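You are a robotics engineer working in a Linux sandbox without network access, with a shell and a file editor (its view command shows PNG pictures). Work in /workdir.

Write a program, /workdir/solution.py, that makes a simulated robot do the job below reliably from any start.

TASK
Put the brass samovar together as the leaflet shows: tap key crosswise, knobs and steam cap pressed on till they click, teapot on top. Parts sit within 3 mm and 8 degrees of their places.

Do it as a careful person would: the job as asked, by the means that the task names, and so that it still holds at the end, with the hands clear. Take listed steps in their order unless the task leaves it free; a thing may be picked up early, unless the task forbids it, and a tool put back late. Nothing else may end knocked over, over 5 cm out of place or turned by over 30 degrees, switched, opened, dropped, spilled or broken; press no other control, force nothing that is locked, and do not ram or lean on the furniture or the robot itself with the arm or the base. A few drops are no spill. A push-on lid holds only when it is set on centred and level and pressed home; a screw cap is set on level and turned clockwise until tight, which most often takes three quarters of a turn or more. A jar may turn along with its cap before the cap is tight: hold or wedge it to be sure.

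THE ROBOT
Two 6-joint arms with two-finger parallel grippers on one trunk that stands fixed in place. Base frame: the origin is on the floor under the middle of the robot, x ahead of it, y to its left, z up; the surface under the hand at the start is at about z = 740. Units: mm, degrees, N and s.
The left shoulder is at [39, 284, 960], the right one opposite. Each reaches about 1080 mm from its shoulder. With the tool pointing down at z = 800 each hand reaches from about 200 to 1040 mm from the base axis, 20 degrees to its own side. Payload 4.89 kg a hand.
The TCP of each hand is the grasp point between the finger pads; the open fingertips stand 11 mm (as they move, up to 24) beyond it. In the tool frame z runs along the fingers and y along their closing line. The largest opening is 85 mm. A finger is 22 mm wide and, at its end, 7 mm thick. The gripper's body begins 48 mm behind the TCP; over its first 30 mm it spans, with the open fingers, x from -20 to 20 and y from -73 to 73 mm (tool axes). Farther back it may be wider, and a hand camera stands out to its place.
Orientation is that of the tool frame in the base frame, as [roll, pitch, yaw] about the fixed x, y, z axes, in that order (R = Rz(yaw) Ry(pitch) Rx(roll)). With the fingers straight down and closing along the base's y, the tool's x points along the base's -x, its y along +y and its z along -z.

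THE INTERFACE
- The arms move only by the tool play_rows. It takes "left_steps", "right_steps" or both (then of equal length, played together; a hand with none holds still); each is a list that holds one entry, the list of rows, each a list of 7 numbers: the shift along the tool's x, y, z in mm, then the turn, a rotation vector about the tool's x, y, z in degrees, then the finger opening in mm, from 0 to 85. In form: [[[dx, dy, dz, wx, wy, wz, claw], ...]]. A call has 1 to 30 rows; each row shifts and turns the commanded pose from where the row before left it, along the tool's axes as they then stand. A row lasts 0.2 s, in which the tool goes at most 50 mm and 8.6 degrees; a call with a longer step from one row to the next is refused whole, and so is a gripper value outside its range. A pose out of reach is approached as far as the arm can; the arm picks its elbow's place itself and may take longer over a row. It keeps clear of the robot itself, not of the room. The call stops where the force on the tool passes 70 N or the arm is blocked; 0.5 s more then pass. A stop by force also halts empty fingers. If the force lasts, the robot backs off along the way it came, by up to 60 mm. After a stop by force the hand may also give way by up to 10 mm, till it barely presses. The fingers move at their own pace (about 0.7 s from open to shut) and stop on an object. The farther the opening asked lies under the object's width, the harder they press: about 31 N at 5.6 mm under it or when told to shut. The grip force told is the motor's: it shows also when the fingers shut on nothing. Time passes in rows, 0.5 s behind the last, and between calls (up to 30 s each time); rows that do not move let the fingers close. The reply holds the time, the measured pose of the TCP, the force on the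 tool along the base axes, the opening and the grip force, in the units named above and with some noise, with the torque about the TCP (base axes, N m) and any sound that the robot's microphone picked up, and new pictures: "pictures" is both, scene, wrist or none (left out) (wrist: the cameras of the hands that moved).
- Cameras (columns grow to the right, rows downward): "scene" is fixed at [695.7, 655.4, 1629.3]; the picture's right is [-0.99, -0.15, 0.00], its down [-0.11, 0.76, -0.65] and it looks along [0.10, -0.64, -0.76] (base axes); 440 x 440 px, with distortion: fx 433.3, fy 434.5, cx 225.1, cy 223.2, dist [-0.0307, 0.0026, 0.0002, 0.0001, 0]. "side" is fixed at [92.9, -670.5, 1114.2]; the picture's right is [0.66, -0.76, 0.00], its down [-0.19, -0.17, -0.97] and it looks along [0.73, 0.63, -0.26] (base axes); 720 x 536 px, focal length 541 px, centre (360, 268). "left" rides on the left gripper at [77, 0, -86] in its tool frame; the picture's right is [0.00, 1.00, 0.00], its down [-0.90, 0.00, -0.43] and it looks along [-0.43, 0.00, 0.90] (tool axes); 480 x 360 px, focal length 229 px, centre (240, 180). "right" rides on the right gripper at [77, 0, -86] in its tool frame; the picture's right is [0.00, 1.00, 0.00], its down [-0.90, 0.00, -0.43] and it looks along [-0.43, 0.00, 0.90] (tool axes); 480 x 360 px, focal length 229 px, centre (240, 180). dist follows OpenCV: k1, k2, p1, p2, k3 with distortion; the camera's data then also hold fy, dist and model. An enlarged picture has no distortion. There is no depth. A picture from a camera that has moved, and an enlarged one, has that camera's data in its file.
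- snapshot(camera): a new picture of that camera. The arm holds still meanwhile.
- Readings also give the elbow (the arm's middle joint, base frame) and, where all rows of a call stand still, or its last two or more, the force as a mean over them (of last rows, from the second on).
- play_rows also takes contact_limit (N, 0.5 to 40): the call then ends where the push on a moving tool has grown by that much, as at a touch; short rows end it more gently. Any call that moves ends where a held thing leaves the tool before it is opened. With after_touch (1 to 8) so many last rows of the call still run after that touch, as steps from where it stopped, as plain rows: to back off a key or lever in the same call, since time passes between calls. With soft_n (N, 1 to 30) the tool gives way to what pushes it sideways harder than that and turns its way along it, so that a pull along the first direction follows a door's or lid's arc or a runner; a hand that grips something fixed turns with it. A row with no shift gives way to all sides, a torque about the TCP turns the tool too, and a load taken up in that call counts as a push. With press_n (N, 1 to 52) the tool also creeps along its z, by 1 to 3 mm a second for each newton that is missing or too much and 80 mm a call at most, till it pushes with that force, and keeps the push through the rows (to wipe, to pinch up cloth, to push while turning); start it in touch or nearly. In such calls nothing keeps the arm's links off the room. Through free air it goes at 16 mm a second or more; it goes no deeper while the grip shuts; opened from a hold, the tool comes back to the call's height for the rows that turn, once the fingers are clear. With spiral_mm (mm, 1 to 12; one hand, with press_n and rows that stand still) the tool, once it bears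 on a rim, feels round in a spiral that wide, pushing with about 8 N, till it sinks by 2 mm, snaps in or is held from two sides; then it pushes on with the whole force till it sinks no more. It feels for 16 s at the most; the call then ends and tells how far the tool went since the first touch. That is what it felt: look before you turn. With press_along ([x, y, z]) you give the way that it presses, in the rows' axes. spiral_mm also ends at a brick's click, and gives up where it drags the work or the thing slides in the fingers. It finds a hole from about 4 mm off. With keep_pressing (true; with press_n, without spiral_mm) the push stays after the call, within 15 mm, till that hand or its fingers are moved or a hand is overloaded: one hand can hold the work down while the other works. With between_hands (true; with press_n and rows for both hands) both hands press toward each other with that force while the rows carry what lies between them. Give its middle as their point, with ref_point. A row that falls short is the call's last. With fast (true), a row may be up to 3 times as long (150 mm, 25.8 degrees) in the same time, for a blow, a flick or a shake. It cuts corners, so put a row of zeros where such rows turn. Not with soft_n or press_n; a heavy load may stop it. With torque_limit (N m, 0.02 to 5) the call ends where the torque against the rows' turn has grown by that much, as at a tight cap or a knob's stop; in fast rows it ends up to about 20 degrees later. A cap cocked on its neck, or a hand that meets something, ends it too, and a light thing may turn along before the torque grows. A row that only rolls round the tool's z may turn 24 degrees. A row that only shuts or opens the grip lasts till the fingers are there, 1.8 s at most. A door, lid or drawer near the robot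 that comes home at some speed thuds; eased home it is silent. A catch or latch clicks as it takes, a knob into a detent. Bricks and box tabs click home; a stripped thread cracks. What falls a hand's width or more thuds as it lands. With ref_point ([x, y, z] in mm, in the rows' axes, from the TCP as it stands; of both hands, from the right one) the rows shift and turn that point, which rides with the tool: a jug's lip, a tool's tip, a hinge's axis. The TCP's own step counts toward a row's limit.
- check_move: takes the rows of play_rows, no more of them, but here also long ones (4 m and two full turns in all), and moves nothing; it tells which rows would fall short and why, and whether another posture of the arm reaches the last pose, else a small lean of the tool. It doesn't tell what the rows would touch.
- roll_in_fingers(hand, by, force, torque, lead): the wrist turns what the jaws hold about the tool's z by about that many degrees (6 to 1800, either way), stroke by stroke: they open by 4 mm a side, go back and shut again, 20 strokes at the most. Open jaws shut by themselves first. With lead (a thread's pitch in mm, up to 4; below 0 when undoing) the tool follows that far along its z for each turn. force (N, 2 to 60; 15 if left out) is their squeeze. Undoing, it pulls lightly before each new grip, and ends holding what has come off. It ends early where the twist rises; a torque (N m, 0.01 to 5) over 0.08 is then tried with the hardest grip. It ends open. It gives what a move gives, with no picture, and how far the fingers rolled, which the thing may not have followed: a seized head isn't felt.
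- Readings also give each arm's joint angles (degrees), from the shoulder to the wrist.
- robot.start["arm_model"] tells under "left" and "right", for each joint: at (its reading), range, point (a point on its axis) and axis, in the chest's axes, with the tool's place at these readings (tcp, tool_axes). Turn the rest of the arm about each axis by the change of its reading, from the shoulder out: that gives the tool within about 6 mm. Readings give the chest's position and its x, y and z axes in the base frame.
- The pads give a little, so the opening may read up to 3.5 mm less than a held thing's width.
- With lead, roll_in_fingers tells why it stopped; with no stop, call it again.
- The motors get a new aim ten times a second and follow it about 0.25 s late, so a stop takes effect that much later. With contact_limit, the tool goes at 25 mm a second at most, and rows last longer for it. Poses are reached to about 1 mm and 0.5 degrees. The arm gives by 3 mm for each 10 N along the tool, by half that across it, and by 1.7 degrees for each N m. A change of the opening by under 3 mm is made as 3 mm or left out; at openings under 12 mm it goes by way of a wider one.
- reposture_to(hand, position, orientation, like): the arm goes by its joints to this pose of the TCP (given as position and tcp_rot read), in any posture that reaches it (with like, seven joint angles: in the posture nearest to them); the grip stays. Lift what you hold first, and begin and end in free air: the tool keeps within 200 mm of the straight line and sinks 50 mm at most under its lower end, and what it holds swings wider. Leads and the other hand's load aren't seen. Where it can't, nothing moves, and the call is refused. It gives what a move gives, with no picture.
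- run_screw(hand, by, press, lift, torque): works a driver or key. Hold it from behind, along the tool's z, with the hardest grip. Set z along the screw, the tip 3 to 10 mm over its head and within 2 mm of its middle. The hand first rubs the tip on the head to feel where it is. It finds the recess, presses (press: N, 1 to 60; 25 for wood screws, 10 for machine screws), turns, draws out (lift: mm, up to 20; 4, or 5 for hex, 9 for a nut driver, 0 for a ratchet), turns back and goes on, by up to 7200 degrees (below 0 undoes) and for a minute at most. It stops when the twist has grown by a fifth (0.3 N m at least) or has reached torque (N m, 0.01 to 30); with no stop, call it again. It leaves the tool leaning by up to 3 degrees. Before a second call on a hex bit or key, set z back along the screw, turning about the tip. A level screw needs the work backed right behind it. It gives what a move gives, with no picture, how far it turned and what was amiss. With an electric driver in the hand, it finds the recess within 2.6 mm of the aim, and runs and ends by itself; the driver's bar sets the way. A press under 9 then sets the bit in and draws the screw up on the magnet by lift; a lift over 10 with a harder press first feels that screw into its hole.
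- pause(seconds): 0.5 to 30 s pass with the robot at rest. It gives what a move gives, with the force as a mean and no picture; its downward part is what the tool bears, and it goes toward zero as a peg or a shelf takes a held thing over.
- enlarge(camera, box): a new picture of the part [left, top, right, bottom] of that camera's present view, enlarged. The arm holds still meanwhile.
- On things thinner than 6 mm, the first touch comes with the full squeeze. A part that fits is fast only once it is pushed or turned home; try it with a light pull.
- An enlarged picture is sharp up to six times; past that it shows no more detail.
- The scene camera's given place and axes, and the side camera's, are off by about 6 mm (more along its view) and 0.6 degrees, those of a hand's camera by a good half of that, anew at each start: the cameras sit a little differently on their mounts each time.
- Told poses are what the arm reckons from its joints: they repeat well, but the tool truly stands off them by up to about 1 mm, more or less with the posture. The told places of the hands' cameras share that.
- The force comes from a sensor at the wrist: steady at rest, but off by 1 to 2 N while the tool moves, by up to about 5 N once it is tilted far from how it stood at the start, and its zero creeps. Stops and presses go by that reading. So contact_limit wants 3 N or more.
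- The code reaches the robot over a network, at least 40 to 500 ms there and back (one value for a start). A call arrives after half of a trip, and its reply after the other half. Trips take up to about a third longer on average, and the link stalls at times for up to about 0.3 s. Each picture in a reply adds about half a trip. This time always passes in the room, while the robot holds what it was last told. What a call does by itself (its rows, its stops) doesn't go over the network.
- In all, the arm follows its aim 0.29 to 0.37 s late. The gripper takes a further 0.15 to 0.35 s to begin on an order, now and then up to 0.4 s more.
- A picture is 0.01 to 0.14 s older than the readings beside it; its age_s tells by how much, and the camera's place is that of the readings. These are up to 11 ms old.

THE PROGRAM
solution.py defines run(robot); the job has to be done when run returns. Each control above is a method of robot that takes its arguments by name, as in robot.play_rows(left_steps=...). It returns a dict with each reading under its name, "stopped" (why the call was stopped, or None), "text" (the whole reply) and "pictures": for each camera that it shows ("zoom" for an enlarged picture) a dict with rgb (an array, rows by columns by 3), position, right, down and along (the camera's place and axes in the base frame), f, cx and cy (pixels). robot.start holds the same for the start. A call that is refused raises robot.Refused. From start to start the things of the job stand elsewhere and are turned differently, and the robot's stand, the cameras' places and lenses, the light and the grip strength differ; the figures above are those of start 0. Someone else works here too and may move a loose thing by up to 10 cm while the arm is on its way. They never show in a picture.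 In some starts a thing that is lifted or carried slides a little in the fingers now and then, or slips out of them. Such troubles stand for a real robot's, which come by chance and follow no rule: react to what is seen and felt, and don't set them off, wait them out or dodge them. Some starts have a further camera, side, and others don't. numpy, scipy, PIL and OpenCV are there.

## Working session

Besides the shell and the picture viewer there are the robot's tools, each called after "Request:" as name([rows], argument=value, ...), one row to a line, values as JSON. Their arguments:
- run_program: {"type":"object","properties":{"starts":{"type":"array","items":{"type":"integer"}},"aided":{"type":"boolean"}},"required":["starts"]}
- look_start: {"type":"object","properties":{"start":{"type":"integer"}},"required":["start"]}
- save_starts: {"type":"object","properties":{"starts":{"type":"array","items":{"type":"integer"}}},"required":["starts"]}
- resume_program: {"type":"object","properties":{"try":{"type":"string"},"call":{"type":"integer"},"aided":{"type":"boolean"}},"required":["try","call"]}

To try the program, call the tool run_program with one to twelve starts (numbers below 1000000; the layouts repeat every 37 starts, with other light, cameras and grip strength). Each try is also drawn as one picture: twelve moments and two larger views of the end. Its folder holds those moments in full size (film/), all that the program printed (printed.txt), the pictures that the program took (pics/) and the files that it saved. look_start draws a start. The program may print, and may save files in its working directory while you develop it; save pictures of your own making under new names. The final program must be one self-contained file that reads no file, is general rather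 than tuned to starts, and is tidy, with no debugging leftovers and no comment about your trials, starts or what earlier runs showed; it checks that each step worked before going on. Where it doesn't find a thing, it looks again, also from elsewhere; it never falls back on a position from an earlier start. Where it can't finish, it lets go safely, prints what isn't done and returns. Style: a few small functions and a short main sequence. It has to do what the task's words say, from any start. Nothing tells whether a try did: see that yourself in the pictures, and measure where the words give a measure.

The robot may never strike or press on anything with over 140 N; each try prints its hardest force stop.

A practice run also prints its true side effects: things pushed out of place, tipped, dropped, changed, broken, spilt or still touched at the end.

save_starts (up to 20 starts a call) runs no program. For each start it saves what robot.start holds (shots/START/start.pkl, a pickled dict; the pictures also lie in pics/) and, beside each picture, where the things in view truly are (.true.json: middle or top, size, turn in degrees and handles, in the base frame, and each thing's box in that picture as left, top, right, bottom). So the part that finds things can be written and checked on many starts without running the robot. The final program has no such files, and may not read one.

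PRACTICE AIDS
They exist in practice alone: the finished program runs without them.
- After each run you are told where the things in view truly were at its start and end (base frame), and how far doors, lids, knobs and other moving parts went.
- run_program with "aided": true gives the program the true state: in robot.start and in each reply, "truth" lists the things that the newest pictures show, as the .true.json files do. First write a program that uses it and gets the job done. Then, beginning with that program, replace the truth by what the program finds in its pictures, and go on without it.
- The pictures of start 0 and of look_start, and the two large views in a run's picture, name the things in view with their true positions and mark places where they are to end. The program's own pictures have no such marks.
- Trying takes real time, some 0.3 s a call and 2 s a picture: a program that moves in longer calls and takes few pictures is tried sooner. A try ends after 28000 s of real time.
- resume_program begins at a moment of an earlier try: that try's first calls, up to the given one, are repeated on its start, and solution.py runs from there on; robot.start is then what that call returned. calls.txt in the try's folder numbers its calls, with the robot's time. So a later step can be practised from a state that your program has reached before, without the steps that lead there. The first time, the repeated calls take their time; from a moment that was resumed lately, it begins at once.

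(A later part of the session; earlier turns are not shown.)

View /tmp/m.png

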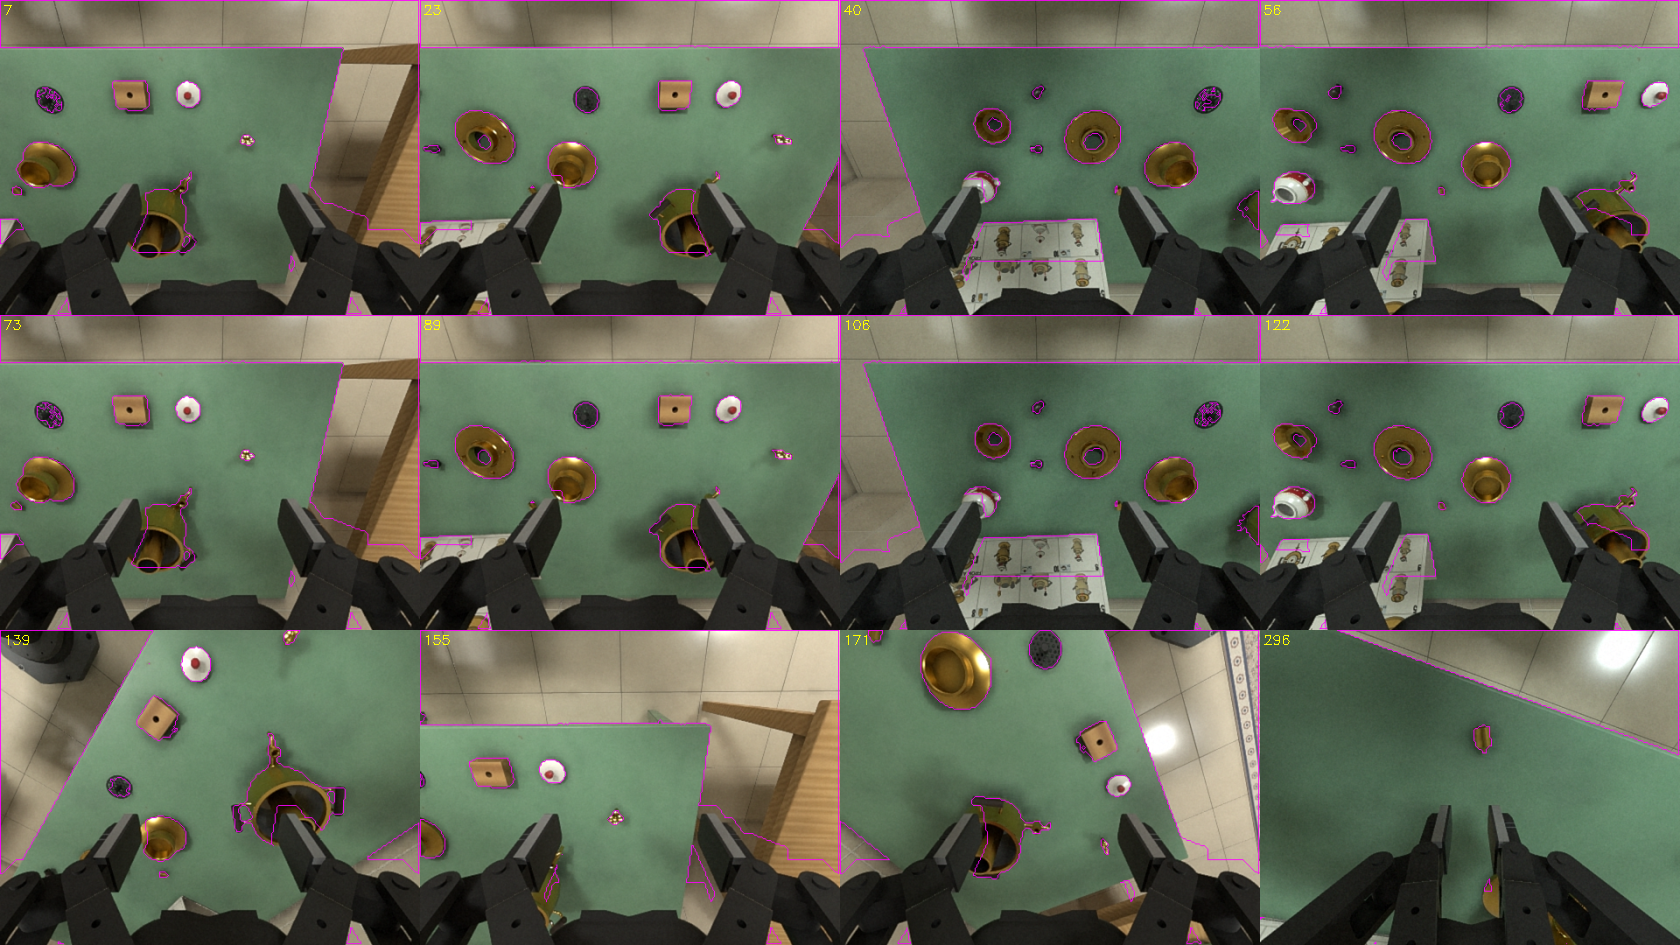

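```bash
cd /workdir/dev && wc -l p*.py dbg.py && cat build.sh && cat p1_geom.py p1_parts.py
```

```text
  224 p1_geom.py
   89 p1_parts.py
  111 p2_fit.py
  107 p3_find.py
  171 p4_arm.py
  255 p5_plan.py
  234 p6_job.py
  176 p6_old.py
   95 dbg.py
 1462 total
#!/bin/sh
cd /workdir/dev
cat p1_geom.py p1_parts.py p2_fit.py p3_find.py p4_arm.py p5_plan.py p6_job.py "$@" > ../solution.py
python -c "import ast;ast.parse(open('/workdir/solution.py').read())"
"""Assemble the brass samovar in the leaflet's order, with two arms and their hand cameras.

Units are mm, degrees and N. A pose is a 4 x 4 matrix in the base frame. A part's own frame has
its origin in the middle of its foot and z along its axis; the urn's tap points along its -y.
"""
import itertools
from collections import namedtuple
from contextlib import suppress
from functools import cache, cached_property

import cv2
import numpy as np
from scipy.ndimage import gaussian_filter1d, maximum_filter1d
from scipy.spatial import ConvexHull, cKDTree
from scipy.spatial.distance import cdist
from scipy.spatial.transform import Rotation

TABLE = 740.0
X, Y, Z = np.eye(3)
inv = np.linalg.inv
norm = np.linalg.norm


class Trouble(Exception):
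    """A step did not work out."""


class OutOfSight(Trouble):
    """Too little of a part shows in the picture."""


# ---------------------------------------------------------------- poses

def shift(x=0.0, y=0.0, z=0.0):
    pose = np.eye(4)
    pose[:3, 3] = x, y, z
    return pose


def turn(vector):
    pose = np.eye(4)
    pose[:3, :3] = cv2.Rodrigues(np.radians(np.asarray(vector, float)))[0]
    return pose


def turn_of(pose):
    return Rotation.from_matrix(pose[:3, :3]).as_rotvec(degrees=True)


def nudge(step):
    """The pose made of three shifts and a rotation vector."""
    return shift(*step[:3]) @ turn(step[3:])


def apply(pose, points):
    return np.asarray(points) @ pose[:3, :3].T + pose[:3, 3]


def angle_between(a, b):
    return np.degrees(np.arctan2(norm(np.cross(a, b)), np.dot(a, b)))


def swing(a, b):
    """The shortest rotation vector that takes direction a to direction b."""
    axis = np.cross(a, b)
    return angle_between(a, b) * (axis / norm(axis) if norm(axis) > 1e-9 else X)


# ---------------------------------------------------------------- solids

def ring(radius, height, angles):
    return np.stack(np.broadcast_arrays(radius * np.cos(angles), radius * np.sin(angles), height), -1)


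class Lathe:
    """A solid of revolution, given as r, z, r, z, ... anticlockwise round its section."""

    def __init__(self, *profile, frame=np.eye(4), creased=True):
        self.frame, self.creased = frame, creased
        self.corners = np.reshape(profile, (-1, 2)).astype(float)
        self.sides = np.diff(self.corners, axis=0)
        self.normals = self.sides[:, ::-1] * (1, -1) / norm(self.sides, axis=1)[:, None]

    def skin(self, spacing):
        points = []
        for corner, side in zip(self.corners, self.sides):
            for share in np.linspace(0, 1, int(norm(side) / spacing) + 1, endpoint=False):
                r, z = corner + share * side
                points.append(ring(r, z, np.linspace(0, 2 * np.pi, int(6.3 * r / spacing) + 4, endpoint=False)))
        return np.vstack(points)

    def edges(self, eye, spacing):
        """Points, tangents and outward directions along the creases and contours seen from eye."""
        found = [np.zeros((0, 3, 3))]
        for (r, z), before, after in zip(self.corners[1:], self.normals, np.roll(self.normals, -1, 0)):
            if r > 0 and self.creased:
                angles = np.linspace(0, 2 * np.pi, int(6.3 * r / spacing) + 8, endpoint=False)
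                points = ring(r, z, angles)
                facing = [np.sum(ring(*normal, angles) * (eye - points), 1) > 0 for normal in (before, after)]
                sharp = before @ after < 0.8
                keep = facing[0] | facing[1] if sharp else facing[0] ^ facing[1]
                found.append(np.stack([points, ring(1, 0, angles + np.pi / 2), ring(*before + after, angles)], 1)[keep])
        for (r, z), side, normal in zip(self.corners, self.sides, self.normals):
            cosine = (r - normal[1] * (eye[2] - z) / normal[0]) / (norm(eye[:2]) + 1e-9) if normal[0] > 0 else 2
            if abs(cosine) < 1:
                count = int(norm(side) / spacing) + 1
                along = (r, z) + (np.arange(count)[:, None] + 0.5) / count * side
                for angle in np.arctan2(eye[1], eye[0]) + np.arccos(cosine) * np.array([-1, 1]):
                    angles = np.full(count, angle)
                    found.append(np.stack([ring(*along.T, angles), ring(*side, angles), ring(*normal, angles)], 1))
        return np.vstack(found)

    def hides(self, points, eye):
        """Which of the lines from the points to eye pass through the solid."""
        ray = eye - points
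        rise = np.where(np.abs(ray[:, 2:]) < 1e-3, 1e-3, ray[:, 2:])
        first, slope = (self.corners[:-1, 1] - points[:, 2:]) / rise, self.sides[:, 1] / rise
        flat = np.sum(ray[:, :2] ** 2, 1)[:, None]
        mixed = np.sum(ray[:, :2] * points[:, :2], 1)[:, None]
        own = np.sum(points[:, :2] ** 2, 1)[:, None]
        r, dr = self.corners[:-1, 0], self.sides[:, 0]
        a = flat * slope ** 2 - dr ** 2 + 1e-12
        b = (flat * first + mixed) * slope - r * dr
        square = b * b - a * (own + (2 * mixed + flat * first) * first - r * r)
        root, hit = np.sqrt(np.abs(square)), False
        for share in (-b - root) / a, (-b + root) / a:
            hit = hit | (square > 0) & (np.abs(share - 0.5) < 0.5) & (np.abs(first + share * slope - 0.5) < 0.5)
        return hit.any(1)


class Block:
    """A box between two corners."""

    def __init__(self, low, high, frame=np.eye(4)):
        self.frame = frame @ shift(*np.add(low, high) / 2)
        self.half = np.abs(np.subtract(high, low)) / 2

    def skin(self, spacing):
        grid = np.meshgrid(*[np.linspace(-h, h, int(2 * h / spacing) + 2) for h in self.half])
        points = np.stack(grid, -1).reshape(-1, 3)
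        return points[self.distance(points) > -1e-6]

    def edges(self, eye, spacing):
        found = []
        for axis, signs in itertools.product(range(3), itertools.product((-1, 1), repeat=2)):
            out, tangent = np.insert(signs, axis, 0), np.eye(3)[axis]
            along = np.arange(1 - self.half[axis], self.half[axis] - 1, spacing)
            found += [[out * self.half + a * tangent, tangent, out] for a in along]
        return np.array(found)

    def hides(self, points, eye):
        ray = eye - points + 1e-9
        middle, half = -points / ray, self.half / np.abs(ray)
        return np.maximum((middle - half).max(1), 0) < np.minimum((middle + half).min(1), 1)

    def distance(self, points):
        over = np.abs(points) - self.half
        return norm(np.maximum(over, 0), axis=1) + np.minimum(over.max(1), 0)


def rods(radius, *joints):
    """Round bars from joint to joint."""
    return [Lathe(0, 0, radius, 0, radius, norm(b - a), 0, norm(b - a), frame=shift(*a) @ turn(swing(Z, b - a)),
                  creased=len(joints) == 2) for a, b in itertools.pairwise(np.array(joints, float))]


def skin(solids, spacing):
    """Points on the surfaces of the solids."""
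    return np.vstack([apply(solid.frame, solid.skin(spacing)) for solid in solids])


def hidden(bodies, points, eye):
    """Which points are hidden from eye by the bodies, each a pair of solids and their pose."""
    result = np.zeros(len(points), bool)
    for solids, pose in bodies:
        for solid in solids:
            local = inv(pose @ solid.frame)
            result[~result] = solid.hides(apply(local, points[~result]), apply(local, eye))
    return result


def outline(solids, pose, eye, spacing, others):
    """Points and tangents, in the base frame, of the edges of the solids that eye can see."""
    edges = []
    for solid in solids:
        frame = pose @ solid.frame
        edges.append(solid.edges(apply(inv(frame), eye), spacing) @ frame[:3, :3].T)
        edges[-1][:, 0] += frame[:3, 3]
    points, tangents, out = np.vstack(edges).transpose(1, 0, 2)
    lifted = points + 0.2 * out / norm(out, axis=1)[:, None]
    seen = ~hidden([(solids, pose), *others], lifted, eye)
    return points[seen], tangents[seen]


def finger_tip(gap):
    """How far the fingertips stand beyond the TCP at this opening."""
    return np.sqrt(57.15 ** 2 - (gap / 2 - 5.5) ** 2) - 32.6


def bar(a, b, width, thickness):
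    """A link of the gripper between two points (y, z)."""
    a, b = np.array([0, *a]), np.array([0, *b])
    return Block((-width, -thickness, -thickness), (width, thickness, norm(b - a) + thickness),
                 shift(*a) @ turn(swing(Z, b - a)))


def gripper(gap):
    """The hand as boxes in the tool's frame; the first two are the finger pads."""
    tip, y = finger_tip(gap), gap / 2
    knuckle = 57 + 0.13 * gap, tip - 85 - 0.1 * gap
    sides = [[Block((-11, s * y, tip - 37.5), (11, s * (y + 7), tip)),
              Block((-7.5, s * y, tip - 45), (7.5, s * (y + 13.5), tip - 6.5)),
              bar((s * (y + 7.5), tip - 44), (s * 13, -76), 19.5, 6),
              bar((s * (y + 25), tip - 50), (s * knuckle[0], knuckle[1]), 13.5, 6.5)] for s in (-1, 1)]
    return [*itertools.chain(*zip(*sides)), Block((-20, -22, -100), (20, 22, -48)),
            Block((-22, -68, -100), (22, 68, -65)), Block((-40, -40, -200), (40, 40, -98)),
            Block((38, -18, -124), (97, 18, -80))]


def pad_faces(gap):
    """The faces of the finger pads that a hand's own camera sees."""
    tip, y = finger_tip(gap), gap / 2
    return [face for s in (-1, 1) for face in (Block((-11, s * y, tip - 37.7), (11, s * y, tip - 0.4)),
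                                               Block((11, s * (y + 1.5), tip - 37.7), (11, s * (y + 6.65), tip - 3.7)))]


# ---------------------------------------------------------------- the samovar's parts

ROUND = 36
ANY_TURN, ANY_LEAN = range(0, 360, 10), range(-150, 151, 10)

# The fingers close, `width` apart, on the stretch of the frame's z axis from `low` to `high`.
# The tool may be turned about that axis, and lean away from it.
Hold = namedtuple("Hold", "low high width turns leans frame", defaults=((0,), range(-60, 61, 10), np.eye(4)))


class Part:
    """A thing on the table.

    It looks the same in `mates` turns about its axis and can rest with that axis at any of `tilts`.
    Its place is `seat` in the frame of `base`, and it sinks by `entry` on its way there."""

    def __init__(self, name, solids, mates=1, tilts=(0,), holds=(), base=None, seat=None, entry=0, clicks=False):
        self.name, self.solids, self.mates, self.tilts = name, solids, mates, tilts
        self.holds, self.base, self.seat, self.entry, self.clicks = holds, base, seat, entry, clicks
        self.coarse = skin(solids, 7)
        self.box = Block(self.coarse.min(0), self.coarse.max(0))
        self.skin = skin(solids, min(self.box.half.max() / 15, 2.5))
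        self.pose, self.mounted = None, False

    def resting(self, tilt, yaw):
        """Its pose at rest on the table, with its middle over the base frame's origin."""
        pose = turn(yaw * Z) @ turn(tilt * X) @ inv(self.box.frame)
        return shift(z=TABLE - apply(pose, self.skin)[:, 2].min()) @ pose

    @property
    def place(self):
        return self.base.pose @ self.seat

    def middle(self, pose):
        return (pose @ self.box.frame)[:3, 3]


def samovar():
    """The stand and the key block, which stay where they are, then the parts in the leaflet's order."""
    def pin(x, y, r):
        return Lathe(0, 10, r, 10, r, 18.5, r - 0.9, 20.2, 0, 20.2, frame=shift(x, y))

    def bow(x, z):
        return Lathe(3.8, 0, 5, -2.1, 7.2, -2.1, 8.5, 0, 7.2, 2.1, 5, 2.1, 3.8, 0, frame=shift(x, 0, z) @ turn(90 * X))

    def handle(s):
        stays = [rods(2.8, (s * 61, y, 99), (s * 78, y, 99), (s * 86.5, y, 107)) for y in (-20, 20)]
        return itertools.chain(rods(7, (s * 88.2, -26, 111), (s * 88.2, 26, 111)), *stays)

    def endwise(length):
        return Hold(0, 0, length, (0, 180), [0], shift(z=length / 2) @ turn(90 * X))

    stand = Part("stand", [Lathe(0, 0, 55.5, 0, 58, 3, 58, 11, 28.5, 20, 28, 23, 36, 30, 36, 55, 32, 55, 31.3, 54,
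                                 31.3, 30, 0, 30)], ROUND)
    block = Part("key block", [Block((-30, -25, 0), (30, 25, 26))], 2)
    grate = Part("grate", [Lathe(0, 0, 29, 0, 29, 3.5, 6, 3.5, 6, 28.5, 5, 30, 0, 30)], ROUND,
                 holds=[Hold(12, 28, 12)], base=stand, seat=shift(z=30), entry=25)
    urn = Part("urn", [Lathe(19, 0, 29, 0, 29, 10, 37, 11, 39, 19, 52.3, 28.3, 61.4, 45, 65, 63, 65.6, 82, 61.7, 110,
                             59.4, 120, 64, 129, 64, 130, 58, 130, 58, 60, 52, 42, 38, 28, 22.4, 24, 22.4, 167, 21, 168, 19.2, 168, 19, 0),
                       Lathe(0, 28, 5, 28.5, 9.6, 32.5, 9.6, 59.3, 6.2, 59.3, 5.4, 58, 5.4, 40, 0, 40, frame=shift(0, -90.3)),
                       *rods(4.5, (0, -63, 47), (0, -81, 47)), *handle(1), *handle(-1),
                       *rods(4.2, (0, -99, 46.5), (0, -113, 45), (0, -117, 39), (0, -119, 26))],
               holds=[Hold(140, 166, 44.8, ANY_TURN)], base=stand, seat=shift(z=41), entry=19)
    key = Part("tap key", [Lathe(0, 0, 4, 0, 4.9, 2.5, 4.9, 19, 8.5, 19, 8.5, 23, 2.7, 24.5, 2.7, 38, 0, 38),
                           bow(-9, 35.5), bow(9, 35.5), bow(0, 46.6)], 2, (0, 100),
               holds=[Hold(35.5, 35.5, 35, [90], ANY_LEAN), Hold(33, 47, 4.3)],
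               base=urn, seat=shift(0, -90.3, 40.3), entry=19)
    lid = Part("lid", [Lathe(53, 0, 55, 0, 56, 1, 56, 5, 64, 5, 64, 10, 28.4, 10, 28.4, 27.3, 23.8, 27.3, 23.8, 6, 53, 6,
                             53, 0), pin(-48, 0, 2.8), pin(48, 0, 2.8), pin(0, 48, 4.2)],
               holds=[Hold(14, 27, 56.8, ANY_TURN)], base=urn, seat=shift(z=123.8), entry=38)
    knob = [Lathe(0, 10, 3, 10, 3, 1, 4.3, 0, 7.4, 0, 7.4, 11, 10.9, 16, 10.9, 26, 5.8, 31, 0, 31)]
    knobs = [Part(name, knob, ROUND, (0, 90), holds=[Hold(16, 26, 21.8, leans=ANY_LEAN), endwise(31)],
                  base=lid, seat=shift(x, 0, 10.4), entry=10, clicks=True) for name, x in (("left knob", -48), ("right knob", 48))]
    cap = Part("steam cap", [Lathe(0, 10, 4.7, 10, 4.7, 1, 5.9, 0, 8.45, 0, 8.45, 18, 4, 22, 1.8, 26, 0, 26)],
               ROUND, (0, 90), holds=[Hold(6, 18, 16.9, leans=ANY_LEAN), endwise(26)],
               base=lid, seat=shift(0, 48, 10.4), entry=10, clicks=True)
    crown = Part("crown", [Lathe(25, 0, 27.8, 0, 27.8, 18.8, 37.1, 32.2, 37.1, 32.8, 34.5, 32.8, 25.1, 17.8, 15.9, 17.8,
                                 15.9, 16, 23.6, 16, 23.6, 1.2, 25, 0)], ROUND,
                 holds=[Hold(32, 32, 74)], base=urn, seat=shift(z=153.7), entry=16)
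    teapot = Part("teapot", [Lathe(0, 0, 21, 0, 22, 4, 30, 14, 36, 24, 38.5, 35, 36.8, 46, 30, 56, 23.5, 60, 24, 66,
                                   19.9, 66, 19.9, 22, 17, 14, 10, 9, 0, 8),
                             *rods(4.7, (35.6, 0, 27), (48.8, 0, 34), (52.7, 0, 46.7), (54.5, 0, 54), (62, 0, 60.8)),
                             *rods(3.6, (-35, 0, 50), (-50, 0, 54), (-57, 0, 52), (-60.4, 0, 43), (-56, 0, 36), (-37, 0, 25.5))],
                  holds=[Hold(35, 35, 77, ANY_TURN)], base=crown, seat=shift(z=17.8) @ turn(180 * Z), entry=15)
    teapot_lid = Part("teapot lid", [Lathe(0, 0, 17, 0, 18.7, 1.6, 18.7, 6.5, 25, 6.5, 25, 8.8, 7.7, 16.5, 8, 26.8, 4, 31,
                                           0, 31)], ROUND, holds=[Hold(18, 27, 16)], base=teapot, seat=shift(z=59.5), entry=7)
    return [stand, block, grate, urn, key, lid, *knobs, cap, crown, teapot, teapot_lid]
```

```bash
cd /workdir/dev && cat p2_fit.py p3_find.py
```

```text
# ---------------------------------------------------------------- fitting edges in pictures

OPPONENT = np.array([[0.33, 0.33, 0.33], [1.2, -1.2, 0], [0.5, 0.5, -1]], np.float32)


class View:
    """A picture of a hand's camera."""

    def __init__(self, picture, tool, mount, gap):
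        self.rgb, self.f = picture["rgb"], picture["f"]
        self.centre = np.array([picture["cx"], picture["cy"]]) - 0.5
        self.tool, self.camera = tool, tool @ mount
        self.hand = gripper(gap)[:-1], tool
        self.smooth = cv2.GaussianBlur(self.rgb.astype(np.float32) @ OPPONENT.T, (0, 0), 1.0)

    @property
    def eye(self):
        return self.camera[:3, 3]

    def project(self, points):
        local = apply(inv(self.camera), points)
        return self.centre + self.f * local[..., :2] / np.maximum(local[..., 2:], 1)

    def at_height(self, pixels, z):
        """Where the rays of these pixels meet the level z."""
        rays = np.insert((pixels - self.centre) / self.f, 2, 1, axis=-1) @ self.camera[:3, :3].T
        return self.eye + rays * (z - self.eye[2]) / np.minimum(rays[..., 2:], -0.05)

    def contains(self, pixels, border=3):
        return np.all((pixels > border) & (pixels < np.array(self.rgb.shape[1::-1]) - border - 1), axis=-1)


def sample(image, pixels):
    return cv2.remap(image, pixels.astype(np.float32), None, cv2.INTER_LINEAR, borderMode=cv2.BORDER_REPLICATE)


class Probes:
    """Short lines across a model's edges, and where along each the picture shows an edge."""
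    REACH = 48

    def __init__(self, view, solids, pose, others=()):
        self.scale = view.f / norm(pose[:3, 3] - view.eye)
        points, tangents = outline(solids, pose, view.eye, 5 / self.scale, [view.hand, *others])
        pixels = view.project(points)
        along = view.project(points + 0.01 * tangents) - pixels
        along /= norm(along, axis=1)[:, None] + 1e-12
        keep = view.contains(pixels)
        if keep.sum() < 20:
            raise OutOfSight("a part is out of sight")
        self.points, self.pixels, along = points[keep], pixels[keep], along[keep]
        self.view, self.across = view, along[:, ::-1] * (1, -1)
        self.steps = np.arange(-self.REACH, self.REACH + 1)
        lines = self.pixels[:, None] + self.steps[:, None] * self.across[:, None]
        strips = [sample(view.smooth, lines + k * along[:, None]) for k in (-2, 0, 2)]
        slope = norm(np.gradient(np.mean(strips, 0), axis=1), axis=2)
        slope = np.maximum(slope - 0.5 * norm(strips[2] - strips[0], axis=2) / 4, 0)
        before, after = np.roll(slope, 1, 1), np.roll(slope, -1, 1)
        peak = (slope > before) & (slope >= after) & (np.abs(self.steps) < self.REACH)
        self.strength = peak * slope ** 2 / (slope ** 2 + 2.5 ** 2)
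        self.offsets = self.steps + peak * 0.5 * (after - before) / np.maximum(2 * slope - before - after, 1e-6)

    def rates(self, frame):
        """Pixels across each edge for a small nudge of the model about this frame."""
        moved = [apply(frame @ nudge(0.01 * step) @ inv(frame), self.points) for step in np.eye(6)]
        return np.sum((self.view.project(np.array(moved)) - self.pixels) * self.across, 2).T / 0.01

    def support(self, expected, blur):
        """Edge strength summed over the probes, for each row of expected offsets."""
        wide = gaussian_filter1d(maximum_filter1d(self.strength, 2 * int(blur) + 1), blur)
        columns = np.clip(np.rint(expected).astype(int) + self.REACH, 0, 2 * self.REACH)
        return wide[np.arange(len(wide)), columns].sum(-1)

    def match(self, expected, blur):
        """The offset of the edge near each expected one, and how sure it is."""
        weights = self.strength * np.exp(-0.5 * ((self.offsets - expected[:, None]) / blur) ** 2)
        total = weights.sum(1) + 1e-9
        return np.sum(weights * self.offsets, 1) / total, weights.max(1)


def descend(probes, rates, step, spread, blurs):
    """Pull the nudge toward the nearest edges; spread is how far each of its six parts may be off."""
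    for blur in blurs:
        matrix, vector, support = np.diag(1 / spread ** 2), np.zeros(6), []
        for lines, rate in zip(probes, rates):
            offsets, weights = lines.match(rate @ step, blur)
            matrix += 0.1 * rate.T * weights @ rate
            vector += 0.1 * rate.T * weights @ offsets
            support.append(weights)
        step = np.linalg.solve(matrix, vector)
    return np.concatenate(support).mean(), step


def fit(views, solids, pose, spread, frame=None, others=()):
    """The pose near the given one whose edges suit the views best, and the share of edges found.

    spread tells how far the pose may be off along and about the axes of frame."""
    spread = np.maximum(spread, 1e-3)
    frame = shift(*pose[:3, 3]) if frame is None else frame
    probes = [Probes(view, solids, pose, others) for view in views]
    rates = [lines.rates(frame) for lines in probes]
    tries = np.random.default_rng(0).normal(size=(2500, 6)) * spread
    support = sum(lines.support(tries @ rate.T, 2.0) for lines, rate in zip(probes, rates))
    starts = [np.zeros(6), *tries[np.argsort(-support)[:6]]]
    step = max((descend(probes, rates, start, spread, (3, 3, 2, 2, 1.5, 1.5)) for start in starts), key=lambda r: r[0])[1]
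    pose = frame @ nudge(step) @ inv(frame) @ pose
    probes = [Probes(view, solids, pose, others) for view in views]
    rates = [lines.rates(frame) for lines in probes]
    support, step = descend(probes, rates, np.zeros(6), spread * 0.5, (2, 1.5, 1.5, 1.5))
    return frame @ nudge(step) @ inv(frame) @ pose, support


# ---------------------------------------------------------------- finding parts by their silhouettes

def chroma(rgb):
    logs = np.log(cv2.GaussianBlur(rgb.astype(np.float32), (0, 0), 0.9) + 8)
    return logs[..., 1:2] - logs[..., ::2]


def table_colour(rgb):
    colours = chroma(rgb)
    return np.median(colours[(colours[..., 0] > 0.08) & (colours[..., 1] < 0.45)], 0)


def square(size):
    return np.ones((size, size), np.uint8)


class Masks:
    """Half-size masks of a view: what is not bare table, and what the hand hides."""

    def __init__(self, view, green):
        self.view = view
        off = (chroma(view.rgb) - green)[::2, ::2]
        light = view.smooth[::2, ::2, 0]
        dark = light < 0.45 * cv2.medianBlur(light.astype(np.uint8), 41)
        self.filled = (off[..., 0] < -0.5 * green[0]) | (np.abs(off[..., 1]) > 0.2) | dark & (off[..., 0] < -0.3 * green[0])
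        self.pixels = 2.0 * np.moveaxis(np.indices(light.shape)[::-1], 0, -1)
        hand = hidden([view.hand], view.at_height(self.pixels, TABLE).reshape(-1, 3), view.eye)
        self.hand = cv2.dilate(hand.reshape(light.shape).astype(np.uint8), square(5)) > 0

    def silhouette(self, part, pose):
        pixels = self.view.project(apply(pose, part.skin))
        columns, rows = np.rint(pixels[self.view.contains(pixels, 0)] / 2).astype(int).T
        mask = np.zeros(self.filled.shape, np.uint8)
        mask[rows, columns] = 1
        return cv2.morphologyEx(mask, cv2.MORPH_CLOSE, square(5))

    def explained(self, parts):
        return cv2.dilate(sum((self.silhouette(part, part.pose) for part in parts), 0 * self.hand.astype(np.uint8)), square(5)) > 0

    def blob(self, known, tried):
        """The place and radius of the most distinct blob on the table that nothing explains, or None."""
        ground = self.view.at_height(self.pixels, TABLE + 10)
        scale = norm(ground - self.view.eye, axis=2) * 2 / self.view.f
        unexplained = (self.filled & ~self.hand & ~self.explained(known)).astype(np.float32)
        allowed = (np.abs(ground[..., 0] - 870) < 350) & (np.abs(ground[..., 1]) < 680)
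        for point, radius in tried:
            allowed &= norm(ground - point, axis=2) > radius
        best, found = 0.3, None
        for size in 2, 3, 5, 8, 12, 18, 27:
            inner, outer = (cv2.blur(unexplained, (2 * k + 1,) * 2) for k in (size, 2 * size))
            contrast = (inner - outer) * 4 / 3 * (allowed & (np.abs(size * scale - 63) < 57))
            if contrast.max() > best:
                at = np.unravel_index(contrast.argmax(), contrast.shape)
                best, found = contrast[at], (ground[at], size * scale[at])
        return found

    def match(self, part, pose, evidence):
        """Slide the part's silhouette over the evidence. Returns the best contrast and the pose there."""
        inside = self.silhouette(part, pose)
        rim = cv2.dilate(inside, square(9)) - inside
        if self.view.contains(self.view.project(apply(pose, part.coarse))).mean() < 0.8 or inside.sum() < 150:
            return 0, pose
        kernel = (inside / inside.sum() - rim / max(rim.sum(), 1)).astype(np.float32)
        contrast = cv2.matchTemplate(np.pad(evidence, 36, constant_values=0.5), kernel, cv2.TM_CCORR)
        _, best, _, at = cv2.minMaxLoc(contrast)
        middle = part.middle(pose)
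        moved = self.view.at_height(self.view.project(middle) + 2 * (np.array(at) - 36), middle[2])
        return best, shift(*moved - middle) @ pose


def settle(view, part, pose, others):
    """Fit a part that rests on the table. The lid's turn shows in its pins alone."""
    spread = np.array([2, 2, 0.7, 0, 0, 4])
    pose, support = fit([view], part.solids, pose, spread, shift(*part.middle(pose)), others)
    if part.name == "lid":
        def pin_support(turned):
            lines = Probes(view, part.solids[1:], turned, [(part.solids[:1], turned)])
            return lines.match(np.zeros(len(lines.points)), 1.2 * lines.scale)[1].mean()
        pose = max((pose @ turn(yaw * Z) for yaw in range(0, 360, 4)), key=pin_support)
        pose, support = fit([view], part.solids, pose, spread / 2, None, others)
    return pose, support


def identify(masks, point, missing, known):
    """Which of the missing parts shows at the point, and its pose, or None."""
    view = masks.view
    evidence = np.where(masks.hand | masks.explained(known), 0.5, masks.filled).astype(np.float32)
    guesses = []
    for part, tilt in [(part, tilt) for part in {id(part.solids): part for part in missing}.values() for tilt in part.tilts]:
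        poses = [part.resting(tilt, yaw - 90) for yaw in range(0, 360 if tilt else 360 // part.mates, 15)]
        place = view.at_height(view.project(point), part.middle(poses[0])[2])
        matches = [masks.match(part, shift(*place[:2]) @ pose, evidence) for pose in poses]
        guesses += [(*masks.match(part, pose, evidence), part) for _, pose in sorted(matches, key=lambda m: -m[0])[:3]]
    results = []
    for contrast, pose, part in sorted(guesses, key=lambda g: -g[0])[:6]:
        if contrast > 0.5:
            with suppress(Trouble):
                pose, support = settle(view, part, pose, bodies(known))
                results.append((support * masks.match(part, pose, evidence)[0], part, pose))
    score, part, pose = max(results, key=lambda r: r[0], default=(0, None, None))
    return (part, pose) if score > 0.42 else None


def bodies(parts):
    return [(part.solids, part.pose) for part in parts]
```

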